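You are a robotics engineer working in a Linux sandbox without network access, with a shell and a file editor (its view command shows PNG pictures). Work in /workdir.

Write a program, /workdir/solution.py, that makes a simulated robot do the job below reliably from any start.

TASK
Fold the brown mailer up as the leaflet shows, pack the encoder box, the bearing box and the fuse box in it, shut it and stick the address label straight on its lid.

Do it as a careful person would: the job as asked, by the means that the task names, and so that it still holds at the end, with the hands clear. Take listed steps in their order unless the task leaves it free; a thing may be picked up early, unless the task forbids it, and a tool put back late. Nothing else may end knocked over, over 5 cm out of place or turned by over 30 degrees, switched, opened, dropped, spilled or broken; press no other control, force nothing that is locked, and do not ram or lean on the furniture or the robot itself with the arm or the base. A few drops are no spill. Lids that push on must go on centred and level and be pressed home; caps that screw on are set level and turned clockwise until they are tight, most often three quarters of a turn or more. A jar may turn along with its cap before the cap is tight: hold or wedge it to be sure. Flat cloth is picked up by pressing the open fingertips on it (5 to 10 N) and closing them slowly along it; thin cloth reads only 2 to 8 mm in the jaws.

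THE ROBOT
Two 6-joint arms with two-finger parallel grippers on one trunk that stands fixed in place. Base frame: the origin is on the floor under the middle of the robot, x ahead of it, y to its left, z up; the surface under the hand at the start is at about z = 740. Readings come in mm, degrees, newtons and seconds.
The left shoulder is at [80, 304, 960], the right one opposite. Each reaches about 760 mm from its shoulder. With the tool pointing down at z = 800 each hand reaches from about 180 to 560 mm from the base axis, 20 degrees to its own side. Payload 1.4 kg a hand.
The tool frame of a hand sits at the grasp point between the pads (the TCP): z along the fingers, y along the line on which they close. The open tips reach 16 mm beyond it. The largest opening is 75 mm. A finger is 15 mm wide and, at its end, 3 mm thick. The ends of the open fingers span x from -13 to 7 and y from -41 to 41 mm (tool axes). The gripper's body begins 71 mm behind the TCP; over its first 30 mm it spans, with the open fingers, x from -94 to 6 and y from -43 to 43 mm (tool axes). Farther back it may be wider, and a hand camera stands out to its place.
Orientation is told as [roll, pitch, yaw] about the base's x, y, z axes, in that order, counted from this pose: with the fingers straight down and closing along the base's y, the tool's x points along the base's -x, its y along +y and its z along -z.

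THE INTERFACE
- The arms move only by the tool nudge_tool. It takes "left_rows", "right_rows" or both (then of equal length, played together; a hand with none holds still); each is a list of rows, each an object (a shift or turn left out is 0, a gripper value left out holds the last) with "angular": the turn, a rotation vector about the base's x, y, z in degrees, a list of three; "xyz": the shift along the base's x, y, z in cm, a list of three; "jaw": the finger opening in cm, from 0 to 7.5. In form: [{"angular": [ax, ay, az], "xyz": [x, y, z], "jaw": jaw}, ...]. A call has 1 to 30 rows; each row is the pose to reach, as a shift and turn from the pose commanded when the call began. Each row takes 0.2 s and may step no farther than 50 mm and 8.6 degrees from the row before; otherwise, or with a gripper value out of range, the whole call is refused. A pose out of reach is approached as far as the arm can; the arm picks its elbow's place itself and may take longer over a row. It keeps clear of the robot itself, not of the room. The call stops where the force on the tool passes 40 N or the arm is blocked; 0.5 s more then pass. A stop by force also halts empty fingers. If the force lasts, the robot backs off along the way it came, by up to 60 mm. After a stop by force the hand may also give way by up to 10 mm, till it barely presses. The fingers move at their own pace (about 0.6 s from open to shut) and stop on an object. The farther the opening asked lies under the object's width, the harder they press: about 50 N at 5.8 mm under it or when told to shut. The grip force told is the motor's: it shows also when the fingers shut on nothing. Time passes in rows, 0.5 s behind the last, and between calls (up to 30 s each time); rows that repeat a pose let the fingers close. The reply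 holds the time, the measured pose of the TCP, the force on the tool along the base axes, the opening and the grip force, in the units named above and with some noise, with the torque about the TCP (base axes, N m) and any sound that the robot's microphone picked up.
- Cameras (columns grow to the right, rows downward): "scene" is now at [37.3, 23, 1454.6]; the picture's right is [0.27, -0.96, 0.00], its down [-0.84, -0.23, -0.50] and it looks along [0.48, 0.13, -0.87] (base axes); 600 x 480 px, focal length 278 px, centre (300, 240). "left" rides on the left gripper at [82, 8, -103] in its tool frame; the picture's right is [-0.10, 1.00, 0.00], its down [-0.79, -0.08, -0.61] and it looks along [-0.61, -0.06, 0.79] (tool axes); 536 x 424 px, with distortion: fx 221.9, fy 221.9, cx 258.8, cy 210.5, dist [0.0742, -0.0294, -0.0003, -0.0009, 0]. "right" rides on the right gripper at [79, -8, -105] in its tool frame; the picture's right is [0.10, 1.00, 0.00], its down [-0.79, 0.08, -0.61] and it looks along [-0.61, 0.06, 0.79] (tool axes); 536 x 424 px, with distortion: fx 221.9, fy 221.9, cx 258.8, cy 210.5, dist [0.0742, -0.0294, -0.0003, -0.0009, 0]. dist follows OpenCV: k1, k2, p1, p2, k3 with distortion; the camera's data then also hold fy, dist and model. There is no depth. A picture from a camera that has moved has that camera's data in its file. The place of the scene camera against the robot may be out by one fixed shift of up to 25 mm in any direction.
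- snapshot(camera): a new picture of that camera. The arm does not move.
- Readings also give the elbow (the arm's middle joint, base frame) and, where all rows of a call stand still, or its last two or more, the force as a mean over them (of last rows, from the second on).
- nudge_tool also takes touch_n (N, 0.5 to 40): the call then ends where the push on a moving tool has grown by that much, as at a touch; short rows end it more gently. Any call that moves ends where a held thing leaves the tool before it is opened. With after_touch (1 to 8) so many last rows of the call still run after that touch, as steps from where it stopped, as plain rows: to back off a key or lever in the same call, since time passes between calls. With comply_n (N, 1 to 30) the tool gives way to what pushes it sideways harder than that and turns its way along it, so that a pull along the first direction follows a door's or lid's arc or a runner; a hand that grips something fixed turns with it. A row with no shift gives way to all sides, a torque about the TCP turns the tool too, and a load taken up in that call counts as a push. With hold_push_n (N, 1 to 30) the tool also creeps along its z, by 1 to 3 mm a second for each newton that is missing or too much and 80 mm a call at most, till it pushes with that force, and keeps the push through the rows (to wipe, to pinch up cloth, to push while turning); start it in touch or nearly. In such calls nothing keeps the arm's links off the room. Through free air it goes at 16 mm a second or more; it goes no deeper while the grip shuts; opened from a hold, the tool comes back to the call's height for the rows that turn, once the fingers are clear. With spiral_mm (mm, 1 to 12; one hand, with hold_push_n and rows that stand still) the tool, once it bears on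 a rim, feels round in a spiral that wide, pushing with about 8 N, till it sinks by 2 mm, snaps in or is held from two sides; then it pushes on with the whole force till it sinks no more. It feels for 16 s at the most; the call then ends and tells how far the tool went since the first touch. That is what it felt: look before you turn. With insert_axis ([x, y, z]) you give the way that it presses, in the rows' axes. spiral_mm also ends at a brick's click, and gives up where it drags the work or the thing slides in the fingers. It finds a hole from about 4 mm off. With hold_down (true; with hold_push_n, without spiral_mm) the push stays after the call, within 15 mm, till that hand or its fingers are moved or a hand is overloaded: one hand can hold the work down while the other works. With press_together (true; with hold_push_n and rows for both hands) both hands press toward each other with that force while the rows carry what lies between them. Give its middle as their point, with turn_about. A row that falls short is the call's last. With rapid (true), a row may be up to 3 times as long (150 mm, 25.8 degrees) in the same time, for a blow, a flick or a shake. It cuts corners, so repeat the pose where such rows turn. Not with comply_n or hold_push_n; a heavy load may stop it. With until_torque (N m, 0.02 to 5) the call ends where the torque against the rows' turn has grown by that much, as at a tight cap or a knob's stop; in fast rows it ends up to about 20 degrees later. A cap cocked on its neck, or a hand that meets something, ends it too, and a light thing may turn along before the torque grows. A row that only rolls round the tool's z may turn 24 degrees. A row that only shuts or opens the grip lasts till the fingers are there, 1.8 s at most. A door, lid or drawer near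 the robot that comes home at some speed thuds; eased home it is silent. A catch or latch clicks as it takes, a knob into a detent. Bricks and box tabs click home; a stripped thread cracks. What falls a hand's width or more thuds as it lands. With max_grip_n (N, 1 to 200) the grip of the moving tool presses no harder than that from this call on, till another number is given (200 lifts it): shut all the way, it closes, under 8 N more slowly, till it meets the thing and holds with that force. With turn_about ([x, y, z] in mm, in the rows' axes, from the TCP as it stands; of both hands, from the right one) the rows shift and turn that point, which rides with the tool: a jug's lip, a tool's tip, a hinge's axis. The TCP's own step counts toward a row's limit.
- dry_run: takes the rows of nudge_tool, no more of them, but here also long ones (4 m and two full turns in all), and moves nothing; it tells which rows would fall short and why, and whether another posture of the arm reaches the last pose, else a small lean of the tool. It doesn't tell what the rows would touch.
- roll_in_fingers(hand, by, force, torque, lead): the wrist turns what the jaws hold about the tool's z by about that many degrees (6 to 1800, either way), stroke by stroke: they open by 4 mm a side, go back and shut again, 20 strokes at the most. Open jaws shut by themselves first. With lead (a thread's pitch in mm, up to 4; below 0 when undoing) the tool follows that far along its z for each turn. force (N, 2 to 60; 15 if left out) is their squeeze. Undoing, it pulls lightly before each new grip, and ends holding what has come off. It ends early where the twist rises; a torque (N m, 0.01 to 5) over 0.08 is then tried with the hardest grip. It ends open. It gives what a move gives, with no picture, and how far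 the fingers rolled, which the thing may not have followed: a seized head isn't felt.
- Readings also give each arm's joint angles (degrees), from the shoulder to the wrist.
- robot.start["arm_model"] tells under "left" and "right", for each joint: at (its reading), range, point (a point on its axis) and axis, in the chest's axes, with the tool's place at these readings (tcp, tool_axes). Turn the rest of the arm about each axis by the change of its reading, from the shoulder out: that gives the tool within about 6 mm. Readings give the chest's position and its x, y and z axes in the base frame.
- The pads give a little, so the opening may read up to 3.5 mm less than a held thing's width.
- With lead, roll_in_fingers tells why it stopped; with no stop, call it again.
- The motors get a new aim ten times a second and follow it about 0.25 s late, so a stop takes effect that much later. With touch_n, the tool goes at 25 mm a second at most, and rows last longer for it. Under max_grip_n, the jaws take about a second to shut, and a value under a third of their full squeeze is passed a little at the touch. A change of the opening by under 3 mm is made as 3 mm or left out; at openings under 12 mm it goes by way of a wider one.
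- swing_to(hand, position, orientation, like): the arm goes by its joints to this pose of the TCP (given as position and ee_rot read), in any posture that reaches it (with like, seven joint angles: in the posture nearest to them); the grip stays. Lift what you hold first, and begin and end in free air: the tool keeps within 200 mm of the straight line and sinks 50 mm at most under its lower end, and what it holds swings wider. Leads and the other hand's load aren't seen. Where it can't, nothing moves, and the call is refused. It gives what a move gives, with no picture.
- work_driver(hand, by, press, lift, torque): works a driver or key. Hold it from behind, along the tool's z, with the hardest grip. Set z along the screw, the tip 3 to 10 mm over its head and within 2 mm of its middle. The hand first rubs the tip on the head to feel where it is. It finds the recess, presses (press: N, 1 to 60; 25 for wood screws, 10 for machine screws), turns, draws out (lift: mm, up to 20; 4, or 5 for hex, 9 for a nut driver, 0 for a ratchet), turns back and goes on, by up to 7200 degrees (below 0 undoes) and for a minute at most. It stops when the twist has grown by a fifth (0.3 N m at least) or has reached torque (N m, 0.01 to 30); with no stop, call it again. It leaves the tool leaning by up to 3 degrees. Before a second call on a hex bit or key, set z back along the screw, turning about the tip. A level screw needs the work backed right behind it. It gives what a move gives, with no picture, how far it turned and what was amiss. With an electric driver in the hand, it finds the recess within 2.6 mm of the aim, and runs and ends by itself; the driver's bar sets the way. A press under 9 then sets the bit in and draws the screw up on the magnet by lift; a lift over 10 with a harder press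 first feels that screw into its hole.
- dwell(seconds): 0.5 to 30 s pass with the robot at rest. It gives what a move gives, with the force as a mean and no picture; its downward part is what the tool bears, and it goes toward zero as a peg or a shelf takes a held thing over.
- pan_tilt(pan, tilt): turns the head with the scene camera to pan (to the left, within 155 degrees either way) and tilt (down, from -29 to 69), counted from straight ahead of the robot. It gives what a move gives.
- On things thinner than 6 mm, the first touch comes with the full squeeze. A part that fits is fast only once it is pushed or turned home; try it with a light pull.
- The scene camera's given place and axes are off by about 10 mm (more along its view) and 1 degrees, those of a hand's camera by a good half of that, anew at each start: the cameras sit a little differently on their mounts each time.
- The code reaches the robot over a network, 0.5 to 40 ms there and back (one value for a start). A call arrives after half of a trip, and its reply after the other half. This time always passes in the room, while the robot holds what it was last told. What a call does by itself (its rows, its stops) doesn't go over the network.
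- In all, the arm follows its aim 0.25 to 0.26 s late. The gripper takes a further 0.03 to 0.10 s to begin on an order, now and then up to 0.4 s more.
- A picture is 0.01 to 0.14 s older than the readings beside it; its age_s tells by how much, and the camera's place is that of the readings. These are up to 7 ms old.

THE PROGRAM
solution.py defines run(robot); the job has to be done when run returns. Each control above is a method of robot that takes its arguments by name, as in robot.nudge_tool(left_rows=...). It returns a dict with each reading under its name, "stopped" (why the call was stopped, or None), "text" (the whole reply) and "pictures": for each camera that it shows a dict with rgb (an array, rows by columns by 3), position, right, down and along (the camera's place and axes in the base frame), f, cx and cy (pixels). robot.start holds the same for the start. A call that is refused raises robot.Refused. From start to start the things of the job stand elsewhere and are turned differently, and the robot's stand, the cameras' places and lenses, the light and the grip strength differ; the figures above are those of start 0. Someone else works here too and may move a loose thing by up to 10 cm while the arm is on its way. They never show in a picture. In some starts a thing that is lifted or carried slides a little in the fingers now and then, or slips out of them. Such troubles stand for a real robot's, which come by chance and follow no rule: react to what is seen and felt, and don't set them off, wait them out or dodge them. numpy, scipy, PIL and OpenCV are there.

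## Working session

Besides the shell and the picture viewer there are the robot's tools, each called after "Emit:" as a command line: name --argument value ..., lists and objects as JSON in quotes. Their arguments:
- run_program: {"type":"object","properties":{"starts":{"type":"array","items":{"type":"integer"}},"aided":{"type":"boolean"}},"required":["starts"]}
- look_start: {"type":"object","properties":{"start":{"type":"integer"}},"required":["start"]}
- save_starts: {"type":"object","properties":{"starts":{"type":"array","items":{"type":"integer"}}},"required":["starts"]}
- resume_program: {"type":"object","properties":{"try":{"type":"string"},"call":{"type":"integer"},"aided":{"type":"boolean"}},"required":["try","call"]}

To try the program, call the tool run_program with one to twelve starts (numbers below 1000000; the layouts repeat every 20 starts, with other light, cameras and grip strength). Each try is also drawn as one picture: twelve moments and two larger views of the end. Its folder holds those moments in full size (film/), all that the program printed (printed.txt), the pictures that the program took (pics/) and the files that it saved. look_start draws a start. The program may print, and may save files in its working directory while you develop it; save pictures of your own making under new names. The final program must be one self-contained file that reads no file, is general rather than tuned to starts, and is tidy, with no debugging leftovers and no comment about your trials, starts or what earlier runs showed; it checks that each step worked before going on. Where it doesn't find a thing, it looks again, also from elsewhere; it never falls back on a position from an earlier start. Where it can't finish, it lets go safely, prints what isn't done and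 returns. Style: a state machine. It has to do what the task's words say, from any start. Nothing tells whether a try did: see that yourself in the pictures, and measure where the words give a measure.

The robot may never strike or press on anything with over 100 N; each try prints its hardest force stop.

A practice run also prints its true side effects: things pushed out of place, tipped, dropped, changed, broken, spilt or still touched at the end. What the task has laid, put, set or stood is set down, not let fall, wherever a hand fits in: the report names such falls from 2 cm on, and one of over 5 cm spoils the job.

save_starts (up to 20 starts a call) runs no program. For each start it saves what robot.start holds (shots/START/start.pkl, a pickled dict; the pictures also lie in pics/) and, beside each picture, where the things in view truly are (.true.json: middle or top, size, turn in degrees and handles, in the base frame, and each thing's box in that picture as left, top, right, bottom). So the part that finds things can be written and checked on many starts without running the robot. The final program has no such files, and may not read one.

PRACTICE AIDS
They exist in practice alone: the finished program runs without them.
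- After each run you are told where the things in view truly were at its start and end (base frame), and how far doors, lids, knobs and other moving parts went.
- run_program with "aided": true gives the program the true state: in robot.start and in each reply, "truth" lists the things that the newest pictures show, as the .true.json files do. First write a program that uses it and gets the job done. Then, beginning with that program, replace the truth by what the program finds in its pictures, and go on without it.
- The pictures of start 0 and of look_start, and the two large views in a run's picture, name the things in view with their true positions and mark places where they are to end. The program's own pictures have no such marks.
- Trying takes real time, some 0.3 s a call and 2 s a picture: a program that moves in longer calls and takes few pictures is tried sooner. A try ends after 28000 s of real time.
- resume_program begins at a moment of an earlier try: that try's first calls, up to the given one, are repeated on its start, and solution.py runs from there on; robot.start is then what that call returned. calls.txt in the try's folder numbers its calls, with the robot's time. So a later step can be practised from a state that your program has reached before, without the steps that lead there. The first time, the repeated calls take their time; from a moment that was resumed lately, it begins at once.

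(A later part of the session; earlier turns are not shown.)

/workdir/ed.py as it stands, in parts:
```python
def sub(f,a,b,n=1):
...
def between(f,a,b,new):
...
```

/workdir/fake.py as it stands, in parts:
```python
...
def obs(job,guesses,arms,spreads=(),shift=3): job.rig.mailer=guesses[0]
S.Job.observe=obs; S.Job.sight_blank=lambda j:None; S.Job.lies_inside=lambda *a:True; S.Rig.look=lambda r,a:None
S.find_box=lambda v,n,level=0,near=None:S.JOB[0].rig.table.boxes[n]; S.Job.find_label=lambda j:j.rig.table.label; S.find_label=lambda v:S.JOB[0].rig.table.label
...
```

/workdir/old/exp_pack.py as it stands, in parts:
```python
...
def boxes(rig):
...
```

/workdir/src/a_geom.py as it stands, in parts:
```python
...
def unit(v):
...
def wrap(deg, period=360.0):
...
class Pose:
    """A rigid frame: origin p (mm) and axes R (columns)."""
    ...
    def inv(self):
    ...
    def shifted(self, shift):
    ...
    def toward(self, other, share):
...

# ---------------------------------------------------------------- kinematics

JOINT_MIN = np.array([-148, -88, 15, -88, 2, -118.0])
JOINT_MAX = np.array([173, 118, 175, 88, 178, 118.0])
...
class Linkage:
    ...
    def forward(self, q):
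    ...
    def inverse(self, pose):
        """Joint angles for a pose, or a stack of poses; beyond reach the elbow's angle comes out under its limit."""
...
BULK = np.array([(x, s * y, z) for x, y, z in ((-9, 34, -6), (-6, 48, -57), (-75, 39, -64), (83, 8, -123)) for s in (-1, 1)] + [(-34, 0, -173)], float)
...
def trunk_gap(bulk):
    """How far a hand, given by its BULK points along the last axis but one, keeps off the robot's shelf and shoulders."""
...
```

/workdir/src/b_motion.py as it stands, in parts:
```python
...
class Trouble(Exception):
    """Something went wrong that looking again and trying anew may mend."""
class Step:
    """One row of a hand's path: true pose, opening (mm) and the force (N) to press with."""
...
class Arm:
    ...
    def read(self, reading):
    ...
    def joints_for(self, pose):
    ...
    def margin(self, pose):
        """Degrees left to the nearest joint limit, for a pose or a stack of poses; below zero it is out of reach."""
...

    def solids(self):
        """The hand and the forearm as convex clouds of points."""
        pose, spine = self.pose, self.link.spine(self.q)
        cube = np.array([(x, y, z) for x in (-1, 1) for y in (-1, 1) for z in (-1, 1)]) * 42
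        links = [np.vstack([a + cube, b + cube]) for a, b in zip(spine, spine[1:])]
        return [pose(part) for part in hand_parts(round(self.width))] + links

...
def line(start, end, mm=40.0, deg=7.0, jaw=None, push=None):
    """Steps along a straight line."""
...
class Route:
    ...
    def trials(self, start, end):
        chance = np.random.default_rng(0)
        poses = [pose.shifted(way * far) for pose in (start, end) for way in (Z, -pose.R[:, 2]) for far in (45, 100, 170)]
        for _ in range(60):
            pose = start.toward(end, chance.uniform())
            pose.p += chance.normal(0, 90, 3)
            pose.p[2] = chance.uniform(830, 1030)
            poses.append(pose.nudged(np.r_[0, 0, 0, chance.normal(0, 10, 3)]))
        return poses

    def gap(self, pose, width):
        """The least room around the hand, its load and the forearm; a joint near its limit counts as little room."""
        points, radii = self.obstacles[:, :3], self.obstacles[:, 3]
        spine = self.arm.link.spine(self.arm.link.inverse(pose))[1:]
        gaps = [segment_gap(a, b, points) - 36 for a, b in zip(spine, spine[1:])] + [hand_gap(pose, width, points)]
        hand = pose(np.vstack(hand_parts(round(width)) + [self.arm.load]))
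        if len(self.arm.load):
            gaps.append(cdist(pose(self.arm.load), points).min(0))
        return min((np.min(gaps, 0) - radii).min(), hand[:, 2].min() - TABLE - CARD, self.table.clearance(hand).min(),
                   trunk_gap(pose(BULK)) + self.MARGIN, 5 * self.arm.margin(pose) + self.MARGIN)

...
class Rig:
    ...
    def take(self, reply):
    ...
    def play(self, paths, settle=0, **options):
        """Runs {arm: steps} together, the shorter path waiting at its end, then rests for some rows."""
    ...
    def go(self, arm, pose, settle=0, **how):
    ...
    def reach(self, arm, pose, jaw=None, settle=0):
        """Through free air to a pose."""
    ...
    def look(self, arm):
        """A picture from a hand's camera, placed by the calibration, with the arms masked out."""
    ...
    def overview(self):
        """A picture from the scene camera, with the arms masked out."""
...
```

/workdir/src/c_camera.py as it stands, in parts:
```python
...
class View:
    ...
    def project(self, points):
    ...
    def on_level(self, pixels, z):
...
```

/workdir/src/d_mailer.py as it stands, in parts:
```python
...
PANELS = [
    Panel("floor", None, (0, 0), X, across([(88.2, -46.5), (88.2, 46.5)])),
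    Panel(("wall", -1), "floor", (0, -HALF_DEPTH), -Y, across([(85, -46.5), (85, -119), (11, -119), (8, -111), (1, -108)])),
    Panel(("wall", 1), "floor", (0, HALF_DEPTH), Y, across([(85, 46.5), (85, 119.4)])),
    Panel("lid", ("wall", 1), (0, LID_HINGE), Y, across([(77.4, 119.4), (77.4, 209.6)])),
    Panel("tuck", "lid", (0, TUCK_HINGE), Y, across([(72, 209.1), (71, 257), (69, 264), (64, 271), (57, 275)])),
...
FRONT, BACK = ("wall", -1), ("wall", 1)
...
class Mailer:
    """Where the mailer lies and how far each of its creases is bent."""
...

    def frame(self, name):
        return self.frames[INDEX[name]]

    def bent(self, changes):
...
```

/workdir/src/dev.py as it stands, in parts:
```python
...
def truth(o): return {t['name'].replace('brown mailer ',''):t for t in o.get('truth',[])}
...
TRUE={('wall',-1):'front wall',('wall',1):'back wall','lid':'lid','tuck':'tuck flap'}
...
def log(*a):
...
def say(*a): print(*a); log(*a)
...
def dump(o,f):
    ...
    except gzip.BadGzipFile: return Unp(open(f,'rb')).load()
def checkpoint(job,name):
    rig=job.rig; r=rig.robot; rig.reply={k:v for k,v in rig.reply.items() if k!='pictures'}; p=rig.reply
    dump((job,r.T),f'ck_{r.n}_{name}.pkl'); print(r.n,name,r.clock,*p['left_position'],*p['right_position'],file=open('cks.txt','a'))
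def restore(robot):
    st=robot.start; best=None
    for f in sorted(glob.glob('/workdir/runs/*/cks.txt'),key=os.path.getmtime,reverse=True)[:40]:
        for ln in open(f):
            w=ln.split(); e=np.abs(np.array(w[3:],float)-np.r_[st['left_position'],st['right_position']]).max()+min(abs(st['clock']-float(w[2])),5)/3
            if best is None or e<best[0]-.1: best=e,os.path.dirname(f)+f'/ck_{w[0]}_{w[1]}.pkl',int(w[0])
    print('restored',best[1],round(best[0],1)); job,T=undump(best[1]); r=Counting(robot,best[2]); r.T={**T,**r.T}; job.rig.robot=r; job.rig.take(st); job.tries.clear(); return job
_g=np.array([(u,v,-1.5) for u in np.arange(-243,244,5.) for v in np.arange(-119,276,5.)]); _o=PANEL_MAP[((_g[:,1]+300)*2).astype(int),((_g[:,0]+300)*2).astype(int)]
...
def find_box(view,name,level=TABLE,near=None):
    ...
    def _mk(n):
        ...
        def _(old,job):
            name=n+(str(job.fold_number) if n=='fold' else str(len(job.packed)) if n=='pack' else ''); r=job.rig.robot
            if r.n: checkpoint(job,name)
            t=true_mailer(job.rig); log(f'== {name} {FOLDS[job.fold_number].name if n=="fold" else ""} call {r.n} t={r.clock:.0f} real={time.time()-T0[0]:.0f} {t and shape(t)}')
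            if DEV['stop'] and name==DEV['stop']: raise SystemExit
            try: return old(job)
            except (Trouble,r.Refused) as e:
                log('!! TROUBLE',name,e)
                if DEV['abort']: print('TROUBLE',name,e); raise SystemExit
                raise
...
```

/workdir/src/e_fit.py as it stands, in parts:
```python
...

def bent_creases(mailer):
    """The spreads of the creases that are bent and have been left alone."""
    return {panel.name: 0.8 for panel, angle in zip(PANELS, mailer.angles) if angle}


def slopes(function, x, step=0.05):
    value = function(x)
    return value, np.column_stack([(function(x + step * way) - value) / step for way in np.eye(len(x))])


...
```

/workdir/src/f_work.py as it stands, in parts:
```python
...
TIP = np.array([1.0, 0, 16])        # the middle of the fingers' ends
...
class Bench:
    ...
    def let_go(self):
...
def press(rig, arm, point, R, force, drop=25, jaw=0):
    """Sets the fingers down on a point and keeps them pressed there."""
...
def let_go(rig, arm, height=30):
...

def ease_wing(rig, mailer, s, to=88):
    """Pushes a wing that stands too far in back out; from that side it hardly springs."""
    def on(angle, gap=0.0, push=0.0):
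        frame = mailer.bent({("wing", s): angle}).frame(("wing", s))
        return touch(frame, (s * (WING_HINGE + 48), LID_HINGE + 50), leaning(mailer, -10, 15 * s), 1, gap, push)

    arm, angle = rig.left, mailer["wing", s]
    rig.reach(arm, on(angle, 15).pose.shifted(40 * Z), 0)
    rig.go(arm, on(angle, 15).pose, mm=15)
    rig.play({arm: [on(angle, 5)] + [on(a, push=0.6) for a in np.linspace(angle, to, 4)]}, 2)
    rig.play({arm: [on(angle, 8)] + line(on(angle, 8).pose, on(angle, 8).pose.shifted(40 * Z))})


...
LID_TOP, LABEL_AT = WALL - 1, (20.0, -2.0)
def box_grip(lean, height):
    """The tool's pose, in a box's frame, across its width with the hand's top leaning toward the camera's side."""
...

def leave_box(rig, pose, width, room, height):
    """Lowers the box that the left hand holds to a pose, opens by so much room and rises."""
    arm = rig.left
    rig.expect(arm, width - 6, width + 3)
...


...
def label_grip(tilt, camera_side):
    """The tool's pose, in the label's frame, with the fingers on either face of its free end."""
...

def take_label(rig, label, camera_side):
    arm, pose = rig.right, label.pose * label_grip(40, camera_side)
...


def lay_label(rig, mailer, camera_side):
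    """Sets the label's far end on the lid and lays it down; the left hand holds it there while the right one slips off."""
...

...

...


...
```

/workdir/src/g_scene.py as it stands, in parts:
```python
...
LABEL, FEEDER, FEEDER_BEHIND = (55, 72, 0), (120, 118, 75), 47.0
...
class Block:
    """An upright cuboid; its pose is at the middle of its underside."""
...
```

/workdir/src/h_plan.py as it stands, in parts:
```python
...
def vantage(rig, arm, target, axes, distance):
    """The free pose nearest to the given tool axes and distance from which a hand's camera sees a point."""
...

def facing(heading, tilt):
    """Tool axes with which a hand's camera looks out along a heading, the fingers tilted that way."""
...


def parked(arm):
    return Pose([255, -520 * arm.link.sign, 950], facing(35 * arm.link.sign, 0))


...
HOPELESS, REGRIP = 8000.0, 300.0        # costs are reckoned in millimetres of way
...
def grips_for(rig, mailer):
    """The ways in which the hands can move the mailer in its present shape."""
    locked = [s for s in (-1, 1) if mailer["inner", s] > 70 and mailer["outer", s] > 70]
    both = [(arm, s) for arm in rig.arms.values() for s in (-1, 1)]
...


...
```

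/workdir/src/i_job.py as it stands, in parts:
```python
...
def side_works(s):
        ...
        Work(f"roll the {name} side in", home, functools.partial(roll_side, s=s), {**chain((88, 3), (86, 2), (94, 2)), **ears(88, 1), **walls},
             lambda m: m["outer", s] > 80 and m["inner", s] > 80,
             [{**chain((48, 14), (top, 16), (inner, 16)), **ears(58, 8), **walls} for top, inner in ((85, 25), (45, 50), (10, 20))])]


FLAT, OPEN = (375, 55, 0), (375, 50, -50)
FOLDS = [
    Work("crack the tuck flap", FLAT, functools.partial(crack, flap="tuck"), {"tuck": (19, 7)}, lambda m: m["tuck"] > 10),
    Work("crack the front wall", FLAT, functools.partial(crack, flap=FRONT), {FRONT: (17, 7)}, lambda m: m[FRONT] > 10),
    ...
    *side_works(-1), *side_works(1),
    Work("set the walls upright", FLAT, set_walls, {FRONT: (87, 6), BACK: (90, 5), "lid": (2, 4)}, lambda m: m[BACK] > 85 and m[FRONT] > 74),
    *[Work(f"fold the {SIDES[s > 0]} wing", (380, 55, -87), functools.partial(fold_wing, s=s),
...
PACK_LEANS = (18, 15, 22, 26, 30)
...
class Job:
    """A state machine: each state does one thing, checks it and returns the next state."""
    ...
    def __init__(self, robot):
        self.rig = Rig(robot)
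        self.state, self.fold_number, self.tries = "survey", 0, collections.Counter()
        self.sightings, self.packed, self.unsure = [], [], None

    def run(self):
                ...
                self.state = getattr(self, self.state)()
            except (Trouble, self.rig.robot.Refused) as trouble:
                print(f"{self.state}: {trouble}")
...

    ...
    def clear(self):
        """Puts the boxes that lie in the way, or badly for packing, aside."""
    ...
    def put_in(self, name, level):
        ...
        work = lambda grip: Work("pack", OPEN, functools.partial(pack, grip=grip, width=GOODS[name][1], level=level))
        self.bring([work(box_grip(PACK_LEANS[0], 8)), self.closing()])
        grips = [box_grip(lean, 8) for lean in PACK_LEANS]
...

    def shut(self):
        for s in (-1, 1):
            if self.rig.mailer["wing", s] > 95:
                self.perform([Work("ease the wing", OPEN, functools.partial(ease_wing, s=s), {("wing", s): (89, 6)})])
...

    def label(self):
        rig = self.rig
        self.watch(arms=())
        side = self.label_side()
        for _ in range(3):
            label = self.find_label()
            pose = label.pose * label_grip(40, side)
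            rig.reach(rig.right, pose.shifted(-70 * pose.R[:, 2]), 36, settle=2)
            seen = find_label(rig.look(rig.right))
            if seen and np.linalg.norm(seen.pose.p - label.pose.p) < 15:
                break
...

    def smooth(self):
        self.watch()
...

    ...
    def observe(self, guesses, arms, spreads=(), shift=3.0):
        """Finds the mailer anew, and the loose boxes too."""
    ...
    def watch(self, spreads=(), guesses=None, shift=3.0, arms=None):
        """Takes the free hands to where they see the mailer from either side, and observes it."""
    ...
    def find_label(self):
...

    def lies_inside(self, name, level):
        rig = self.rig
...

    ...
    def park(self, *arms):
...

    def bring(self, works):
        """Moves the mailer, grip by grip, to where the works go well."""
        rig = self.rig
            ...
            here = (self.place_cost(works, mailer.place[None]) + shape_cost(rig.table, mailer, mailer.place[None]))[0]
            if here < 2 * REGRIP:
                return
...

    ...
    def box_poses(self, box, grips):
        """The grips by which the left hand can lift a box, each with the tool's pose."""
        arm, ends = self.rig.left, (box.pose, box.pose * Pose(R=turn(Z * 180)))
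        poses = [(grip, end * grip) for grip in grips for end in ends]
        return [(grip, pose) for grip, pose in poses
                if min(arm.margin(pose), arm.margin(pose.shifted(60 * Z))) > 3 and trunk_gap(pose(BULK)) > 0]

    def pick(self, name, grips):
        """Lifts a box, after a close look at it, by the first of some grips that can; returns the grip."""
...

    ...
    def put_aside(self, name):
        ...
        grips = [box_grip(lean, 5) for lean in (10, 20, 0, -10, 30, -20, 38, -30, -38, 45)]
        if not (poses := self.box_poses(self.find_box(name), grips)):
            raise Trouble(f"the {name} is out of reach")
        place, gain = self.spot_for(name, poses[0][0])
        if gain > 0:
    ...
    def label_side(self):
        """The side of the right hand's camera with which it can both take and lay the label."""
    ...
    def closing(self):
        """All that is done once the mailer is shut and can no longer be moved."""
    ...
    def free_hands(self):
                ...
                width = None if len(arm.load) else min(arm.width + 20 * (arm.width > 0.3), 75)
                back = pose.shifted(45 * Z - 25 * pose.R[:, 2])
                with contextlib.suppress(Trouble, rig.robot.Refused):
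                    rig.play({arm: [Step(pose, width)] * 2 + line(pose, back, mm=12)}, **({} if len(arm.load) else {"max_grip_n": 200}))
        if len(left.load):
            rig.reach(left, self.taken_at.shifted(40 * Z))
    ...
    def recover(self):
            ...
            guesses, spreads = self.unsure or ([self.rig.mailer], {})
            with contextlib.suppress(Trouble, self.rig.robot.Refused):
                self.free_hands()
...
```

```bash
cd /workdir; python3 - <<'EOF'
from ed import *
# routes: trial poses along the way of the joints, more room from the trunk
sub('b_motion.py',"""        for _ in range(60):
            pose = start.toward(end, chance.uniform())
            pose.p += chance.normal(0, 90, 3)
""","""        link = self.arm.link
        first, last = (np.clip(link.inverse(pose), JOINT_MIN, JOINT_MAX) for pose in (start, end))
        for share in chance.uniform(size=60):
            pose = Pose(start.toward(end, share).p + chance.normal(0, 90, 3), link.forward(first + share * (last - first)).R)
""")
sub('b_motion.py',"trunk_gap(pose(BULK)) + self.MARGIN,","trunk_gap(pose(BULK)) + self.MARGIN - 8,")
sub('d_mailer.py',"""    def frame(self, name):""","""    def locked(self, s):
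        return self["outer", s] > 80 and self["inner", s] > 80 and self["top", s] < 110

    def frame(self, name):""")
sub('h_plan.py',"""if mailer["inner", s] > 70 and mailer["outer", s] > 70]""","""if mailer.locked(s)]""")
sub('i_job.py',"""lambda m: m["outer", s] > 80 and m["inner", s] > 80,""","""lambda m: m.locked(s),""")
between('e_fit.py','def bent_creases','def slopes','''def bent_creases(mailer):
    """The spreads of the creases that are bent and have been left alone; those of a locked side cannot move."""
    fast = lambda name: name[0] in ("outer", "top", "inner", "ear") and mailer.locked(name[1])
    return {panel.name: 0.8 for panel, angle in zip(PANELS, mailer.angles) if angle and not fast(panel.name)}


''')
sub('i_job.py',"""set_walls, {FRONT: (87, 6), BACK: (90, 5), "lid": (2, 4)}, lambda m""","""set_walls, {FRONT: (87, 6), BACK: (90, 5), "lid": (2, 4), **SQUARE},
         lambda m""")
sub('i_job.py',"""FLAT, OPEN = (375, 55, 0), (375, 50, -50)
""","""FLAT, OPEN = (375, 55, 0), (375, 50, -50)
SQUARE = {(part, s): (90, 0) for part in ("outer", "top", "inner") for s in (-1, 1)}
""")
sub('i_job.py',"""["wing", s] > 95:""","""["wing", s] > 96.5:""")
sub('f_work.py',"def ease_wing(rig, mailer, s, to=88)","def ease_wing(rig, mailer, s, to=91)")
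sub('i_job.py',"""    def bring(self, works):
        \"\"\"Moves the mailer, grip by grip, to where the works go well.\"\"\"""","""    def bring(self, works, bearable=2 * REGRIP):
        \"\"\"Moves the mailer, grip by grip, to where the works go well.\"\"\"""")
sub('i_job.py',"            if here < 2 * REGRIP:","            if here < bearable:")
sub('i_job.py',"self.bring([work(box_grip(PACK_LEANS[0], 8)), self.closing()])","self.bring([work(box_grip(PACK_LEANS[0], 8)), self.closing()], REGRIP * (4 if level else 2))")
# boxes near the trunk
between('i_job.py',"        poses = [(grip, end * grip)","    def pick","""        poses = [(grip, end * grip) for grip in grips for end in ends]
        return [(grip, pose) for grip, pose in poses if min(arm.spare(pose), arm.spare(pose.shifted(60 * Z))) > 3]

""")
sub('b_motion.py',"""    def solids(self):""","""    def spare(self, pose):
        \"\"\"Like the margin, with every five millimetres between the hand and the trunk counted as a degree.\"\"\"
        return min(self.margin(pose), trunk_gap(self.link.forward(self.joints_for(pose))(BULK)) / 5)

    def solids(self):""")
sub('i_job.py',"""        if not (poses := self.box_poses(self.find_box(name), grips)):
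            raise Trouble(f"the {name} is out of reach")
""","""        for attempt in range(3):
            if poses := self.box_poses(self.find_box(name, attempt > 0), grips):
                break
            pull_box(rig, self.find_box(name))
        else:
            raise Trouble(f"the {name} is out of reach")
""")
sub('f_work.py',"def leave_box(",'''def pull_box(rig, box):
    """Slides a box that no grip reaches a little way toward the middle of the left hand's range."""
    arm, way = rig.left, unit([440 - box.place[0], 280 - box.place[1], 0])
    heading = np.degrees(np.arctan2(*(box.pose.p - arm.link.root)[1::-1]))
    poses = [Pose(box.pose([along, 0, box.size[2]]), facing(heading + aside, tilt)) * Pose(-TIP)
             for along in (-15, 0, 15) for aside in (-40, 0, 40) for tilt in (-25, 0, 25, 40)]
    pose = max(poses, key=arm.spare)
    press(rig, arm, pose(TIP), pose.R, 5)
    rig.play({arm: line(arm.goal, arm.goal.shifted(55 * way), mm=10, push=3 * way - 5 * Z)}, 1)
    let_go(rig, arm)


def leave_box(''')
# label
between('f_work.py','def take_label','def lay_label','''def feel_level(rig, arm, point, R):
    """The height at which the closed fingers meet a level face near a point."""
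    press(rig, arm, point - 7 * Z, R, 2, 35)
    level = arm.pose(TIP)[2] - np.abs(R[2, :2]) @ [8, 3]
    let_go(rig, arm)
    return level


def take_label(rig, label, camera_side):
    arm, pose = rig.right, label.pose * label_grip(40, camera_side)
    rig.reach(arm, pose.shifted(-40 * pose.R[:, 2]), 44)
    rig.go(arm, pose, mm=10, settle=1)
    rig.play({arm: [Step(pose, width) for width in (24, 12, 0)]}, 3)
    rig.go(arm, pose.shifted(label.pose.R @ [0, -20, 60]), mm=8, settle=1)


''')
between('i_job.py','    def label(self):','    def smooth(self):','''    def label(self):
        rig = self.rig
        self.watch(arms=())
        side = self.label_side()
        take_label(rig, self.sight_label(side), side)
        self.observe([rig.mailer], [])
        lay_label(rig, rig.mailer, side)
        return "smooth"

''')
sub('i_job.py','''    def lies_inside(''','''    def sight_label(self, side):
        """The label as the right hand sees it from close by, at the height at which it feels the feeder's top."""
        rig, arm = self.rig, self.rig.right
        for _ in range(3):
            label = self.find_label()
            pose = label.pose * label_grip(40, side)
            rig.reach(arm, pose.shifted(-70 * pose.R[:, 2]), 44, settle=2)
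            view = rig.look(arm)
            seen = find_label(view)
            if seen and np.linalg.norm((seen.pose.p - label.pose.p)[:2]) < 25:
                spots = [seen.pose([43 * s, 20, 0]) for s in (-1, 1)]
                level = feel_level(rig, arm, max(spots, key=lambda spot: arm.spare(Pose(spot, pose.R) * Pose(-TIP))), pose.R)
                return Block(LABEL, (*view.on_level(view.project(seen.pose.p), level)[:2], seen.place[2]), level)
        raise Trouble("the label is not where it was seen")

    def lies_inside(''')
# freeing the hands, giving up
sub('i_job.py',"""                back = pose.shifted(45 * Z - 25 * pose.R[:, 2])
                with contextlib.suppress(Trouble, rig.robot.Refused):
                    rig.play({arm: [Step(pose, width)] * 2 + line(pose, back, mm=12)}, **({} if len(arm.load) else {"max_grip_n": 200}))
""","""                back = [Step(pose, width)] * 2 + line(pose, pose.shifted(45 * Z - 25 * pose.R[:, 2]), mm=12)
                for steps in (back, [Step(pose.shifted(25 * (X + Z)), width)] * 2):
                    with contextlib.suppress(*self.troubles):
                        rig.play({arm: steps}, **({} if len(arm.load) else {"max_grip_n": 200}))
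                        break
""")
sub('i_job.py',"with contextlib.suppress(Trouble, self.rig.robot.Refused):","with contextlib.suppress(*self.troubles):")
sub('i_job.py',"except (Trouble, self.rig.robot.Refused) as trouble:","except self.troubles as trouble:")
sub('i_job.py',"""        self.state, self.fold_number, self.tries""","""        self.troubles = Trouble, robot.Refused, ValueError, IndexError, cv2.error
        self.state, self.fold_number, self.tries""")
sub('dev.py',"def checkpoint(job,name):\n    rig=job.rig;","def checkpoint(job,name):\n    tr=job.troubles; job.troubles=None; _ck(job,name); job.troubles=tr\ndef _ck(job,name):\n    rig=job.rig;")
sub('dev.py',"job.rig.take(st); job.tries.clear()","job.rig.take(st); job.troubles=Job(r).troubles if 'left' in st.get('pictures',{}) and 'right' in st['pictures'] else (Trouble,r.Refused,ValueError,IndexError,cv2.error); job.tries.clear()")
sub('dev.py',"""            except (Trouble,r.Refused) as e:
                log('!! TROUBLE',name,e)""","""            except job.troubles as e:
                log('!! TROUBLE',name,str(e)[:120])
                if not isinstance(e,(Trouble,r.Refused)): say(traceback.format_exc()[-700:])""")
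# facing is needed by the work
s=open('src/h_plan.py').read(); i=s.index('def facing'); j=s.index('def parked'); f=s[i:j]; open('src/h_plan.py','w').write(s[:i]+s[j:])
sub('a_geom.py',"# ---------------------------------------------------------------- kinematics",f+"# ---------------------------------------------------------------- kinematics")
EOF
cat > old/exp_lab2.py <<'EOF'
Job.MOST_TRIES=3
def lab(rig,M):
    t=truth(rig.robot.last).get('address label')
    return t and f"label {M.inv()(t['centre'])} y{wrap(t['yaw']-M.yaw):.1f} t{t['tilt']}"
def clear2(job):
    if min(b.place[0] for b in job.rig.table.boxes.values())<240: _clear(job)
    return 'label'
_clear=Job.clear; Job.clear=clear2
def label2(job):
    rig=job.rig; real=rig.mailer; job.park()
    A={n:90 for n in TRUE}; fake=Mailer((385,45,-50)).bent(A); rig.mailer=fake
    side=job.label_side(); rig.mailer=real
    l=job.sight_label(side); t=rig.robot.T['address label']; say('side',side,'label',l.place,l.level,'true',t['centre'],t['yaw'])
    take_label(rig,l,side); rig.look(rig.right); rig.overview(); say('in hand',lab(rig,rig.right.pose*label_grip(40,side).inv()),rig.right.width)
    R=fake.pose.R@label_grip(48,side).R; hover=Pose(fake.pose([20,-6,LID_TOP+65])-R@TIP,R)
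    rig.reach(rig.right,hover,settle=1); rig.overview(); rig.look(rig.right); say('hover',lab(rig,fake.pose))
    for i,(hd,tl) in enumerate(((-50,10),(-95,0),(-20,25))):
        rig.reach(rig.left,vantage(rig,rig.left,fake.pose([20,15,LID_TOP+40]),facing(hd,tl),230),75,settle=2); v=rig.look(rig.left); dump((v,rig.right.pose,side,fake,truth(rig.robot.last).get('address label')),f'lab{i}.pkl')
    say('hover',lab(rig,fake.pose)); raise SystemExit
Job.label=label2
EOF
./mk.sh; sed -i 's/^S.Job.observe=obs;/S.Job.still_there=lambda *a:True; S.Job.sight_label=lambda j,s:j.rig.table.label; S.Job.observe=obs;/' fake.py; ./fk.sh 1 5 2>&1 | tail; ./mk.sh old/exp_lab2.py
```

```text
                                                               ~^^^^^^^^^^^^^^^^^
  File "/workdir/solution.py", line 2572, in _
    v=old(rig); v.pic=f'{rig.robot.n}_scene'; v.white=rig.white; return v
  File "/workdir/solution.py", line 517, in overview
    view = View(self.robot.snapshot(camera="scene")["pictures"]["scene"], self.white)
                ^^^^^^^^^^^^^^^^^^^
  File "/workdir/solution.py", line 2489, in __getattr__
    f=getattr(s._r,name)
AttributeError: 'Fake' object has no attribute 'snapshot'
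5 done 13 t=850 cpu=25 calls=403 ways 7 LOW 0 ROUTE 0
```

Emit:
run_program --starts '[1,2,7,12,15]' --aided true

```text
start 1: the program ran to its end; ended at 185 s after 109 calls; force stops 0; side effects: parcel label is still touched; picture: runs/155_start1/film.png
truly, at the start (base frame, mm): brown mailer middle [427.0, -65.0, 741.0], turned 126.0 degrees; encoder box middle [253.0, 381.0, 748.0], turned 120.0 degrees; brown mailer inside top [423.0, -68.0, 743.0], turned 126.0 degrees; bearing box middle [396.0, 306.0, 748.0], turned 122.0 degrees; fuse box middle [193.0, 179.0, 748.0], turned 61.0 degrees; address label middle [410.0, -426.0, 815.0], turned -85.0 degrees; brown mailer right inner wall middle [307.0, 100.0, 741.0], turned to -0.0 degrees (shut 90.0, open 0.0); brown mailer right wall top middle [330.0, 68.0, 741.0], turned to -0.0 degrees (shut 90.0, open 0.0); brown mailer right outer wall middle [353.0, 36.0, 741.0], turned to -0.0 degrees (shut 90.0, open 0.0); brown mailer right front ear middle [431.0, 68.0, 741.0], turned to -0.0 degrees (shut 90.0, open 0.0); brown mailer right back ear middle [299.0, -28.0, 741.0], turned to 0.0 degrees (shut 90.0, open 0.0); label feeder middle [456.0, -422.0, 777.0], turned -85.0 degrees; brown mailer right lid wing middle [234.0, -77.0, 741.0], turned to 0.0 degrees (shut 90.0, open 0.0); brown mailer front wall middle [494.0, -17.0, 741.0], turned to -0.0 degrees (shut 90.0, open 0.0); brown mailer back wall middle [359.0, -114.0, 741.0], turned to -0.0 degrees (shut 90.0, open 0.0); brown mailer left lid wing middle [355.0, -245.0, 741.0], turned to 0.0 degrees (shut 90.0, open 0.0)
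truly, at the end (base frame, mm): brown mailer middle [427.0, -65.0, 741.0], turned 126.0 degrees; encoder box middle [288.0, 512.0, 748.0], turned -137.0 degrees; brown mailer inside top [423.0, -68.0, 743.0], turned 126.0 degrees; bearing box middle [525.0, 488.0, 748.0], turned -159.0 degrees; fuse box middle [411.0, 501.0, 748.0], turned 29.0 degrees; address label middle [406.0, 44.0, 867.0], turned -50.0 degrees; brown mailer right outer wall middle [353.0, 36.0, 741.0], turned to -0.0 degrees (shut 90.0, open 0.0); brown mailer right front ear middle [431.0, 68.0, 741.0], turned to -0.0 degrees (shut 90.0, open 0.0); brown mailer right wall top middle [330.0, 68.0, 741.0], turned to -0.0 degrees (shut 90.0, open 0.0); brown mailer right back ear middle [299.0, -28.0, 741.0], turned to 0.0 degrees (shut 90.0, open 0.0); brown mailer right inner wall middle [307.0, 100.0, 741.0], turned to -0.0 degrees (shut 90.0, open 0.0); brown mailer front wall middle [494.0, -17.0, 741.0], turned to -0.0 degrees (shut 90.0, open 0.0); brown mailer back wall middle [359.0, -114.0, 741.0], turned to -0.0 degrees (shut 90.0, open 0.0); brown mailer right lid wing middle [234.0, -77.0, 741.0], turned to 0.0 degrees (shut 90.0, open 0.0); brown mailer lid middle [293.0, -162.0, 741.0], turned to -0.0 degrees (shut 90.0, open 0.0); brown mailer left front ear middle [554.0, -103.0, 741.0], turned to -0.0 degrees (shut 90.0, open 0.0)
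truly, parts that move: brown mailer right inner wall turns from 90 (shut) to 0 (open) degrees: -0 at the start, -0 to -0 on the way, -0 at the end; brown mailer right wall top turns from 90 (shut) to 0 (open) degrees: -0 at the start, -0 to -0 on the way, -0 at the end; brown mailer right outer wall turns from 90 (shut) to 0 (open) degrees: -0 at the start, -0 to -0 on the way, -0 at the end; brown mailer right front ear turns from 90 (shut) to 0 (open) degrees: -0 at the start, -0 to -0 on the way, -0 at the end; brown mailer right back ear turns from 90 (shut) to 0 (open) degrees: 0 at the start, 0 to 0 on the way, 0 at the end; brown mailer right lid wing turns from 90 (shut) to 0 (open) degrees: 0 at the start, 0 to 0 on the way, 0 at the end; brown mailer front wall turns from 90 (shut) to 0 (open) degrees: -0 at the start, -0 to -0 on the way, -0 at the end; brown mailer back wall turns from 90 (shut) to 0 (open) degrees: -0 at the start, -0 to -0 on the way, -0 at the end
clear: the left hand holds 35 mm instead of 42 to 51
side -1 label [ 405.5 -429.5  -85.6] 813.9137831855296 true [410.0, -426.0, 815.0] -85.0
in hand label [ -4.5  -1.6 -14.9] y0.5 t53 0.3
hover label [ 14.4  14.  123. ] y0.0 t46
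hover label [ 14.3  15.4 124. ] y0.0 t45
END label 0 0 t=185 M[427. -65. 126.]

start 2: the program ran to its end; ended at 93 s after 57 calls; force stops 0; side effects: parcel label is still touched; picture: runs/155_start2/film.png
truly, at the start (base frame, mm): brown mailer middle [479.0, -148.0, 741.0], turned -97.0 degrees; encoder box middle [666.0, 289.0, 748.0], turned -157.0 degrees; brown mailer inside top [483.0, -149.0, 743.0], turned -97.0 degrees; bearing box middle [454.0, 398.0, 748.0], turned 180.0 degrees; fuse box middle [482.0, 261.0, 748.0], turned -129.0 degrees; address label middle [633.0, -437.0, 815.0], turned -56.0 degrees; brown mailer front wall middle [397.0, -138.0, 741.0], turned to -0.0 degrees (shut 90.0, open 0.0); brown mailer right front ear middle [386.0, -243.0, 741.0], turned to -0.0 degrees (shut 90.0, open 0.0); brown mailer right outer wall middle [464.0, -272.0, 741.0], turned to -0.0 degrees (shut 90.0, open 0.0); brown mailer left front ear middle [411.0, -34.0, 741.0], turned to -0.0 degrees (shut 90.0, open 0.0); brown mailer right wall top middle [459.0, -312.0, 741.0], turned to -0.0 degrees (shut 90.0, open 0.0); brown mailer left inner wall middle [504.0, 54.0, 741.0], turned to -0.0 degrees (shut 90.0, open 0.0); brown mailer left outer wall middle [494.0, -24.0, 741.0], turned to -0.0 degrees (shut 90.0, open 0.0); brown mailer right inner wall middle [455.0, -351.0, 741.0], turned to -0.0 degrees (shut 90.0, open 0.0); brown mailer back wall middle [562.0, -158.0, 741.0], turned to -0.0 degrees (shut 90.0, open 0.0); brown mailer right back ear middle [547.0, -263.0, 741.0], turned to 0.0 degrees (shut 90.0, open 0.0)
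truly, at the end (base frame, mm): brown mailer middle [479.0, -148.0, 741.0], turned -97.0 degrees; encoder box middle [666.0, 289.0, 748.0], turned -157.0 degrees; brown mailer inside top [483.0, -149.0, 743.0], turned -97.0 degrees; bearing box middle [454.0, 398.0, 748.0], turned 180.0 degrees; fuse box middle [482.0, 261.0, 748.0], turned -129.0 degrees; address label middle [403.0, 40.0, 864.0], turned -49.0 degrees; brown mailer left front ear middle [411.0, -34.0, 741.0], turned to -0.0 degrees (shut 90.0, open 0.0); brown mailer left wall top middle [499.0, 15.0, 741.0], turned to -0.0 degrees (shut 90.0, open 0.0); brown mailer left outer wall middle [494.0, -24.0, 741.0], turned to -0.0 degrees (shut 90.0, open 0.0); brown mailer left inner wall middle [504.0, 54.0, 741.0], turned to -0.0 degrees (shut 90.0, open 0.0); brown mailer front wall middle [397.0, -138.0, 741.0], turned to -0.0 degrees (shut 90.0, open 0.0); brown mailer left back ear middle [573.0, -54.0, 741.0], turned to 0.0 degrees (shut 90.0, open 0.0); brown mailer back wall middle [562.0, -158.0, 741.0], turned to -0.0 degrees (shut 90.0, open 0.0); brown mailer right front ear middle [386.0, -243.0, 741.0], turned to -0.0 degrees (shut 90.0, open 0.0); brown mailer left lid wing middle [654.0, -65.0, 741.0], turned to 0.0 degrees (shut 90.0, open 0.0); brown mailer right outer wall middle [464.0, -272.0, 741.0], turned to -0.0 degrees (shut 90.0, open 0.0)
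truly, parts that move: brown mailer front wall turns from 90 (shut) to 0 (open) degrees: -0 at the start, -0 to -0 on the way, -0 at the end; brown mailer right front ear turns from 90 (shut) to 0 (open) degrees: -0 at the start, -0 to -0 on the way, -0 at the end; brown mailer right outer wall turns from 90 (shut) to 0 (open) degrees: -0 at the start, -0 to -0 on the way, -0 at the end; brown mailer left front ear turns from 90 (shut) to 0 (open) degrees: -0 at the start, -0 to -0 on the way, -0 at the end; brown mailer right wall top turns from 90 (shut) to 0 (open) degrees: -0 at the start, -0 to -0 on the way, -0 at the end; brown mailer left inner wall turns from 90 (shut) to 0 (open) degrees: -0 at the start, -0 to -0 on the way, -0 at the end; brown mailer left outer wall turns from 90 (shut) to 0 (open) degrees: -0 at the start, -0 to -0 on the way, -0 at the end; brown mailer right inner wall turns from 90 (shut) to 0 (open) degrees: -0 at the start, -0 to -0 on the way, -0 at the end
side -1 label [ 630.9 -439.3  -56.6] 815.0954449133337 true [633.0, -437.0, 815.0] -56.0
in hand label [ -0.4  -5.2 -15.8] y0.6 t53 0.3
hover label [ 12.7   8.9 120. ] y1.0 t45
hover label [ 15.4  10.6 121. ] y1.0 t45
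END label 0 0 t=93 M[ 479. -148.  -97.]

start 7: the program ran to its end; ended at 91 s after 57 calls; force stops 0; side effects: parcel label is still touched; picture: runs/155_start7/film.png
truly, at the start (base frame, mm): brown mailer middle [384.0, -92.0, 741.0], turned -105.0 degrees; encoder box middle [537.0, 432.0, 748.0], turned 60.0 degrees; brown mailer inside top [388.0, -93.0, 743.0], turned -105.0 degrees; bearing box middle [373.0, 190.0, 748.0], turned -135.0 degrees; fuse box middle [573.0, 194.0, 748.0], turned -161.0 degrees; address label middle [585.0, -320.0, 815.0], turned -125.0 degrees; brown mailer right front ear middle [278.0, -173.0, 741.0], turned to -0.0 degrees (shut 90.0, open 0.0); brown mailer front wall middle [304.0, -71.0, 741.0], turned to -0.0 degrees (shut 90.0, open 0.0); brown mailer right outer wall middle [352.0, -213.0, 741.0], turned to -0.0 degrees (shut 90.0, open 0.0); brown mailer right wall top middle [341.0, -252.0, 741.0], turned to -0.0 degrees (shut 90.0, open 0.0); brown mailer right back ear middle [435.0, -215.0, 741.0], turned to 0.0 degrees (shut 90.0, open 0.0); brown mailer back wall middle [464.0, -114.0, 741.0], turned to -0.0 degrees (shut 90.0, open 0.0); brown mailer left front ear middle [333.0, 30.0, 741.0], turned to -0.0 degrees (shut 90.0, open 0.0); brown mailer right inner wall middle [331.0, -289.0, 741.0], turned to -0.0 degrees (shut 90.0, open 0.0); brown mailer left outer wall middle [416.0, 28.0, 741.0], turned to -0.0 degrees (shut 90.0, open 0.0); brown mailer left back ear middle [490.0, -12.0, 741.0], turned to 0.0 degrees (shut 90.0, open 0.0)
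truly, at the end (base frame, mm): brown mailer middle [384.0, -92.0, 741.0], turned -105.0 degrees; encoder box middle [537.0, 432.0, 748.0], turned 60.0 degrees; bearing box middle [373.0, 190.0, 748.0], turned -135.0 degrees; fuse box middle [573.0, 194.0, 748.0], turned -161.0 degrees; address label middle [403.0, 41.0, 865.0], turned -49.0 degrees; brown mailer left outer wall middle [416.0, 28.0, 741.0], turned to -0.0 degrees (shut 90.0, open 0.0); brown mailer left front ear middle [333.0, 30.0, 741.0], turned to -0.0 degrees (shut 90.0, open 0.0); brown mailer left wall top middle [427.0, 67.0, 741.0], turned to -0.0 degrees (shut 90.0, open 0.0); brown mailer left inner wall middle [437.0, 104.0, 741.0], turned to -0.0 degrees (shut 90.0, open 0.0); brown mailer left back ear middle [490.0, -12.0, 741.0], turned to 0.0 degrees (shut 90.0, open 0.0); brown mailer front wall middle [304.0, -71.0, 741.0], turned to -0.0 degrees (shut 90.0, open 0.0); brown mailer back wall middle [464.0, -114.0, 741.0], turned to -0.0 degrees (shut 90.0, open 0.0); brown mailer left lid wing middle [568.0, -35.0, 741.0], turned to 0.0 degrees (shut 90.0, open 0.0); brown mailer right front ear middle [278.0, -173.0, 741.0], turned to -0.0 degrees (shut 90.0, open 0.0); brown mailer lid middle [543.0, -135.0, 741.0], turned to -0.0 degrees (shut 90.0, open 0.0); brown mailer right back ear middle [435.0, -215.0, 741.0], turned to 0.0 degrees (shut 90.0, open 0.0)
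truly, parts that move: brown mailer right front ear turns from 90 (shut) to 0 (open) degrees: -0 at the start, -0 to -0 on the way, -0 at the end; brown mailer front wall turns from 90 (shut) to 0 (open) degrees: -0 at the start, -0 to -0 on the way, -0 at the end; brown mailer right outer wall turns from 90 (shut) to 0 (open) degrees: -0 at the start, -0 to -0 on the way, -0 at the end; brown mailer right wall top turns from 90 (shut) to 0 (open) degrees: -0 at the start, -0 to -0 on the way, -0 at the end; brown mailer right back ear turns from 90 (shut) to 0 (open) degrees: 0 at the start, 0 to 0 on the way, 0 at the end; brown mailer back wall turns from 90 (shut) to 0 (open) degrees: -0 at the start, -0 to -0 on the way, -0 at the end; brown mailer left front ear turns from 90 (shut) to 0 (open) degrees: -0 at the start, -0 to -0 on the way, -0 at the end; brown mailer right inner wall turns from 90 (shut) to 0 (open) degrees: -0 at the start, -0 to -0 on the way, -0 at the end
side 1 label [ 587.8 -318.8 -124.5] 814.1181858882129 true [585.0, -320.0, 815.0] -125.0
in hand label [  1.1  -9.5 -16. ] y0.4 t53 0.3
hover label [ 13.3   9.7 123. ] y1.0 t45
hover label [ 14.6  11.2 122. ] y1.0 t45
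END label 0 0 t=91 M[ 384.  -92. -105.]

start 12: the program ran to its end; ended at 177 s after 100 calls; force stops 0; side effects: parcel label is still touched; picture: runs/155_start12/film.png
truly, at the start (base frame, mm): brown mailer middle [374.0, 130.0, 741.0], turned -83.0 degrees; encoder box middle [611.0, 399.0, 748.0], turned 62.0 degrees; brown mailer inside top [378.0, 131.0, 743.0], turned -83.0 degrees; bearing box middle [361.0, 525.0, 748.0], turned 134.0 degrees; fuse box middle [603.0, 305.0, 748.0], turned -9.0 degrees; address label middle [492.0, -137.0, 815.0], turned -90.0 degrees; brown mailer right front ear middle [305.0, 16.0, 741.0], turned to -0.0 degrees (shut 90.0, open 0.0); brown mailer right outer wall middle [388.0, 6.0, 741.0], turned to -0.0 degrees (shut 90.0, open 0.0); brown mailer right wall top middle [393.0, -34.0, 741.0], turned to -0.0 degrees (shut 90.0, open 0.0); brown mailer right inner wall middle [398.0, -72.0, 741.0], turned to -0.0 degrees (shut 90.0, open 0.0); brown mailer front wall middle [292.0, 121.0, 741.0], turned to -0.0 degrees (shut 90.0, open 0.0); brown mailer left front ear middle [281.0, 225.0, 741.0], turned to -0.0 degrees (shut 90.0, open 0.0); brown mailer left wall top middle [355.0, 294.0, 741.0], turned to -0.0 degrees (shut 90.0, open 0.0); brown mailer left inner wall middle [350.0, 333.0, 741.0], turned to -0.0 degrees (shut 90.0, open 0.0); brown mailer left outer wall middle [359.0, 254.0, 741.0], turned to -0.0 degrees (shut 90.0, open 0.0); brown mailer right back ear middle [467.0, 35.0, 741.0], turned to 0.0 degrees (shut 90.0, open 0.0)
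truly, at the end (base frame, mm): brown mailer middle [374.0, 130.0, 741.0], turned -83.0 degrees; encoder box middle [611.0, 399.0, 748.0], turned 62.0 degrees; brown mailer inside top [378.0, 131.0, 743.0], turned -83.0 degrees; bearing box middle [361.0, 525.0, 748.0], turned 134.0 degrees; fuse box middle [603.0, 305.0, 748.0], turned -9.0 degrees; address label middle [325.0, 29.0, 917.0], turned -118.0 degrees; brown mailer left outer wall middle [359.0, 254.0, 741.0], turned to -0.0 degrees (shut 90.0, open 0.0); brown mailer left wall top middle [355.0, 294.0, 741.0], turned to -0.0 degrees (shut 90.0, open 0.0); brown mailer right outer wall middle [388.0, 6.0, 741.0], turned to -0.0 degrees (shut 90.0, open 0.0); brown mailer right front ear middle [305.0, 16.0, 741.0], turned to -0.0 degrees (shut 90.0, open 0.0); brown mailer right wall top middle [393.0, -34.0, 741.0], turned to -0.0 degrees (shut 90.0, open 0.0); brown mailer left inner wall middle [350.0, 333.0, 741.0], turned to -0.0 degrees (shut 90.0, open 0.0); brown mailer left front ear middle [281.0, 225.0, 741.0], turned to -0.0 degrees (shut 90.0, open 0.0); brown mailer right inner wall middle [398.0, -72.0, 741.0], turned to -0.0 degrees (shut 90.0, open 0.0); brown mailer left back ear middle [443.0, 244.0, 741.0], turned to 0.0 degrees (shut 90.0, open 0.0); brown mailer right back ear middle [467.0, 35.0, 741.0], turned to 0.0 degrees (shut 90.0, open 0.0)
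truly, parts that move: brown mailer right front ear turns from 90 (shut) to 0 (open) degrees: -0 at the start, -0 to -0 on the way, -0 at the end; brown mailer right outer wall turns from 90 (shut) to 0 (open) degrees: -0 at the start, -0 to -0 on the way, -0 at the end; brown mailer right wall top turns from 90 (shut) to 0 (open) degrees: -0 at the start, -0 to -0 on the way, -0 at the end; brown mailer right inner wall turns from 90 (shut) to 0 (open) degrees: -0 at the start, -0 to -0 on the way, -0 at the end; brown mailer front wall turns from 90 (shut) to 0 (open) degrees: -0 at the start, -0 to -0 on the way, -0 at the end; brown mailer left front ear turns from 90 (shut) to 0 (open) degrees: -0 at the start, -0 to -0 on the way, -0 at the end; brown mailer left wall top turns from 90 (shut) to 0 (open) degrees: -0 at the start, -0 to -0 on the way, -0 at the end; brown mailer left inner wall turns from 90 (shut) to 0 (open) degrees: -0 at the start, -0 to -0 on the way, -0 at the end
side 1 label [ 489.4 -130.9  -89. ] 815.6714177453731 true [492.0, -137.0, 815.0] -90.0
in hand label [  6.5  -5.  -17.3] y-0.0 t53 0.2
hover label [ 29.5  11.8 119. ] y-1.0 t45
label: a move was cut short (out of reach)
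label: the label is not where it was seen
label: the label is not where it was seen
Not done: label
END label 0 0 t=177 M[374. 130. -83.]

start 15: the program ran to its end; ended at 259 s after 153 calls; force stops 1, the hardest at 40 N; side effects: none; picture: runs/155_start15/film.png
truly, at the start (base frame, mm): brown mailer middle [269.0, -53.0, 741.0], turned -81.0 degrees; encoder box middle [358.0, 211.0, 748.0], turned 65.0 degrees; brown mailer inside top [273.0, -53.0, 743.0], turned -81.0 degrees; bearing box middle [231.0, 300.0, 748.0], turned -40.0 degrees; fuse box middle [502.0, 292.0, 748.0], turned 30.0 degrees; address label middle [318.0, -391.0, 815.0], turned -121.0 degrees; brown mailer left inner wall middle [235.0, 147.0, 741.0], turned to -0.0 degrees (shut 90.0, open 0.0); brown mailer left wall top middle [241.0, 109.0, 741.0], turned to -0.0 degrees (shut 90.0, open 0.0); brown mailer left back ear middle [332.0, 64.0, 741.0], turned to 0.0 degrees (shut 90.0, open 0.0); brown mailer left outer wall middle [248.0, 70.0, 741.0], turned to -0.0 degrees (shut 90.0, open 0.0); brown mailer front wall middle [187.0, -67.0, 741.0], turned to -0.0 degrees (shut 90.0, open 0.0); brown mailer left lid wing middle [412.0, 75.0, 741.0], turned to 0.0 degrees (shut 90.0, open 0.0); brown mailer back wall middle [351.0, -40.0, 741.0], turned to -0.0 degrees (shut 90.0, open 0.0); brown mailer right outer wall middle [289.0, -177.0, 741.0], turned to -0.0 degrees (shut 90.0, open 0.0); brown mailer right front ear middle [206.0, -171.0, 741.0], turned to -0.0 degrees (shut 90.0, open 0.0); brown mailer right back ear middle [366.0, -144.0, 741.0], turned to 0.0 degrees (shut 90.0, open 0.0)
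truly, at the end (base frame, mm): brown mailer middle [269.0, -53.0, 741.0], turned -81.0 degrees; encoder box middle [319.0, 299.0, 748.0], turned 65.0 degrees; brown mailer inside top [273.0, -53.0, 743.0], turned -81.0 degrees; fuse box middle [402.0, 527.0, 748.0], turned 34.0 degrees; address label middle [395.0, 81.0, 743.0], turned 180.0 degrees; brown mailer left outer wall middle [248.0, 70.0, 741.0], turned to -0.0 degrees (shut 90.0, open 0.0); brown mailer left wall top middle [241.0, 109.0, 741.0], turned to 0.0 degrees (shut 90.0, open 0.0); brown mailer right front ear middle [206.0, -171.0, 741.0], turned to -0.0 degrees (shut 90.0, open 0.0); brown mailer right outer wall middle [289.0, -177.0, 741.0], turned to -0.0 degrees (shut 90.0, open 0.0); brown mailer left inner wall middle [235.0, 147.0, 741.0], turned to 0.0 degrees (shut 90.0, open 0.0); brown mailer right wall top middle [296.0, -216.0, 741.0], turned to 0.0 degrees (shut 90.0, open 0.0); brown mailer left front ear middle [171.0, 37.0, 741.0], turned to -0.0 degrees (shut 90.0, open 0.0); brown mailer left back ear middle [332.0, 64.0, 741.0], turned to 0.0 degrees (shut 90.0, open 0.0); brown mailer right inner wall middle [302.0, -254.0, 741.0], turned to 0.0 degrees (shut 90.0, open 0.0); brown mailer front wall middle [187.0, -67.0, 741.0], turned to 0.0 degrees (shut 90.0, open 0.0); brown mailer right back ear middle [366.0, -144.0, 741.0], turned to 0.0 degrees (shut 90.0, open 0.0)
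truly, parts that move: brown mailer left inner wall turns from 90 (shut) to 0 (open) degrees: -0 at the start, -0 to -0 on the way, 0 at the end; brown mailer left wall top turns from 90 (shut) to 0 (open) degrees: -0 at the start, -0 to -0 on the way, 0 at the end; brown mailer left back ear turns from 90 (shut) to 0 (open) degrees: 0 at the start, 0 to 0 on the way, 0 at the end; brown mailer left outer wall turns from 90 (shut) to 0 (open) degrees: -0 at the start, -0 to -0 on the way, -0 at the end; brown mailer front wall turns from 90 (shut) to 0 (open) degrees: -0 at the start, -0 to -0 on the way, 0 at the end; brown mailer left lid wing turns from 90 (shut) to 0 (open) degrees: 0 at the start, 0 to 0 on the way, 0 at the end; brown mailer back wall turns from 90 (shut) to 0 (open) degrees: -0 at the start, -0 to -0 on the way, -0 at the end; brown mailer right outer wall turns from 90 (shut) to 0 (open) degrees: -0 at the start, -0 to -0 on the way, -0 at the end
clear: the bearing box cannot be taken
clear: the left hand holds 41 mm instead of 46 to 55
label: a move was cut short (stopped in row 6 (right hand): the force on the tool passed its limit at 40 N (the readings are from after the stop); the commanded pose is now the measured one)
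side 1 label [ 322.  -387.7 -119.9] 813.4305769942328 true [318.0, -391.0, 815.0] -121.0
in hand label [  4.1  -9.1 -14.1] y-0.0 t52 0.3
hover label [ 22.8   7.  124. ] y0.0 t45
label: a move was cut short (out of reach)
label: the label is not where it was seen
Not done: label
END label 0 0 t=259 M[269. -53. -81.]
```

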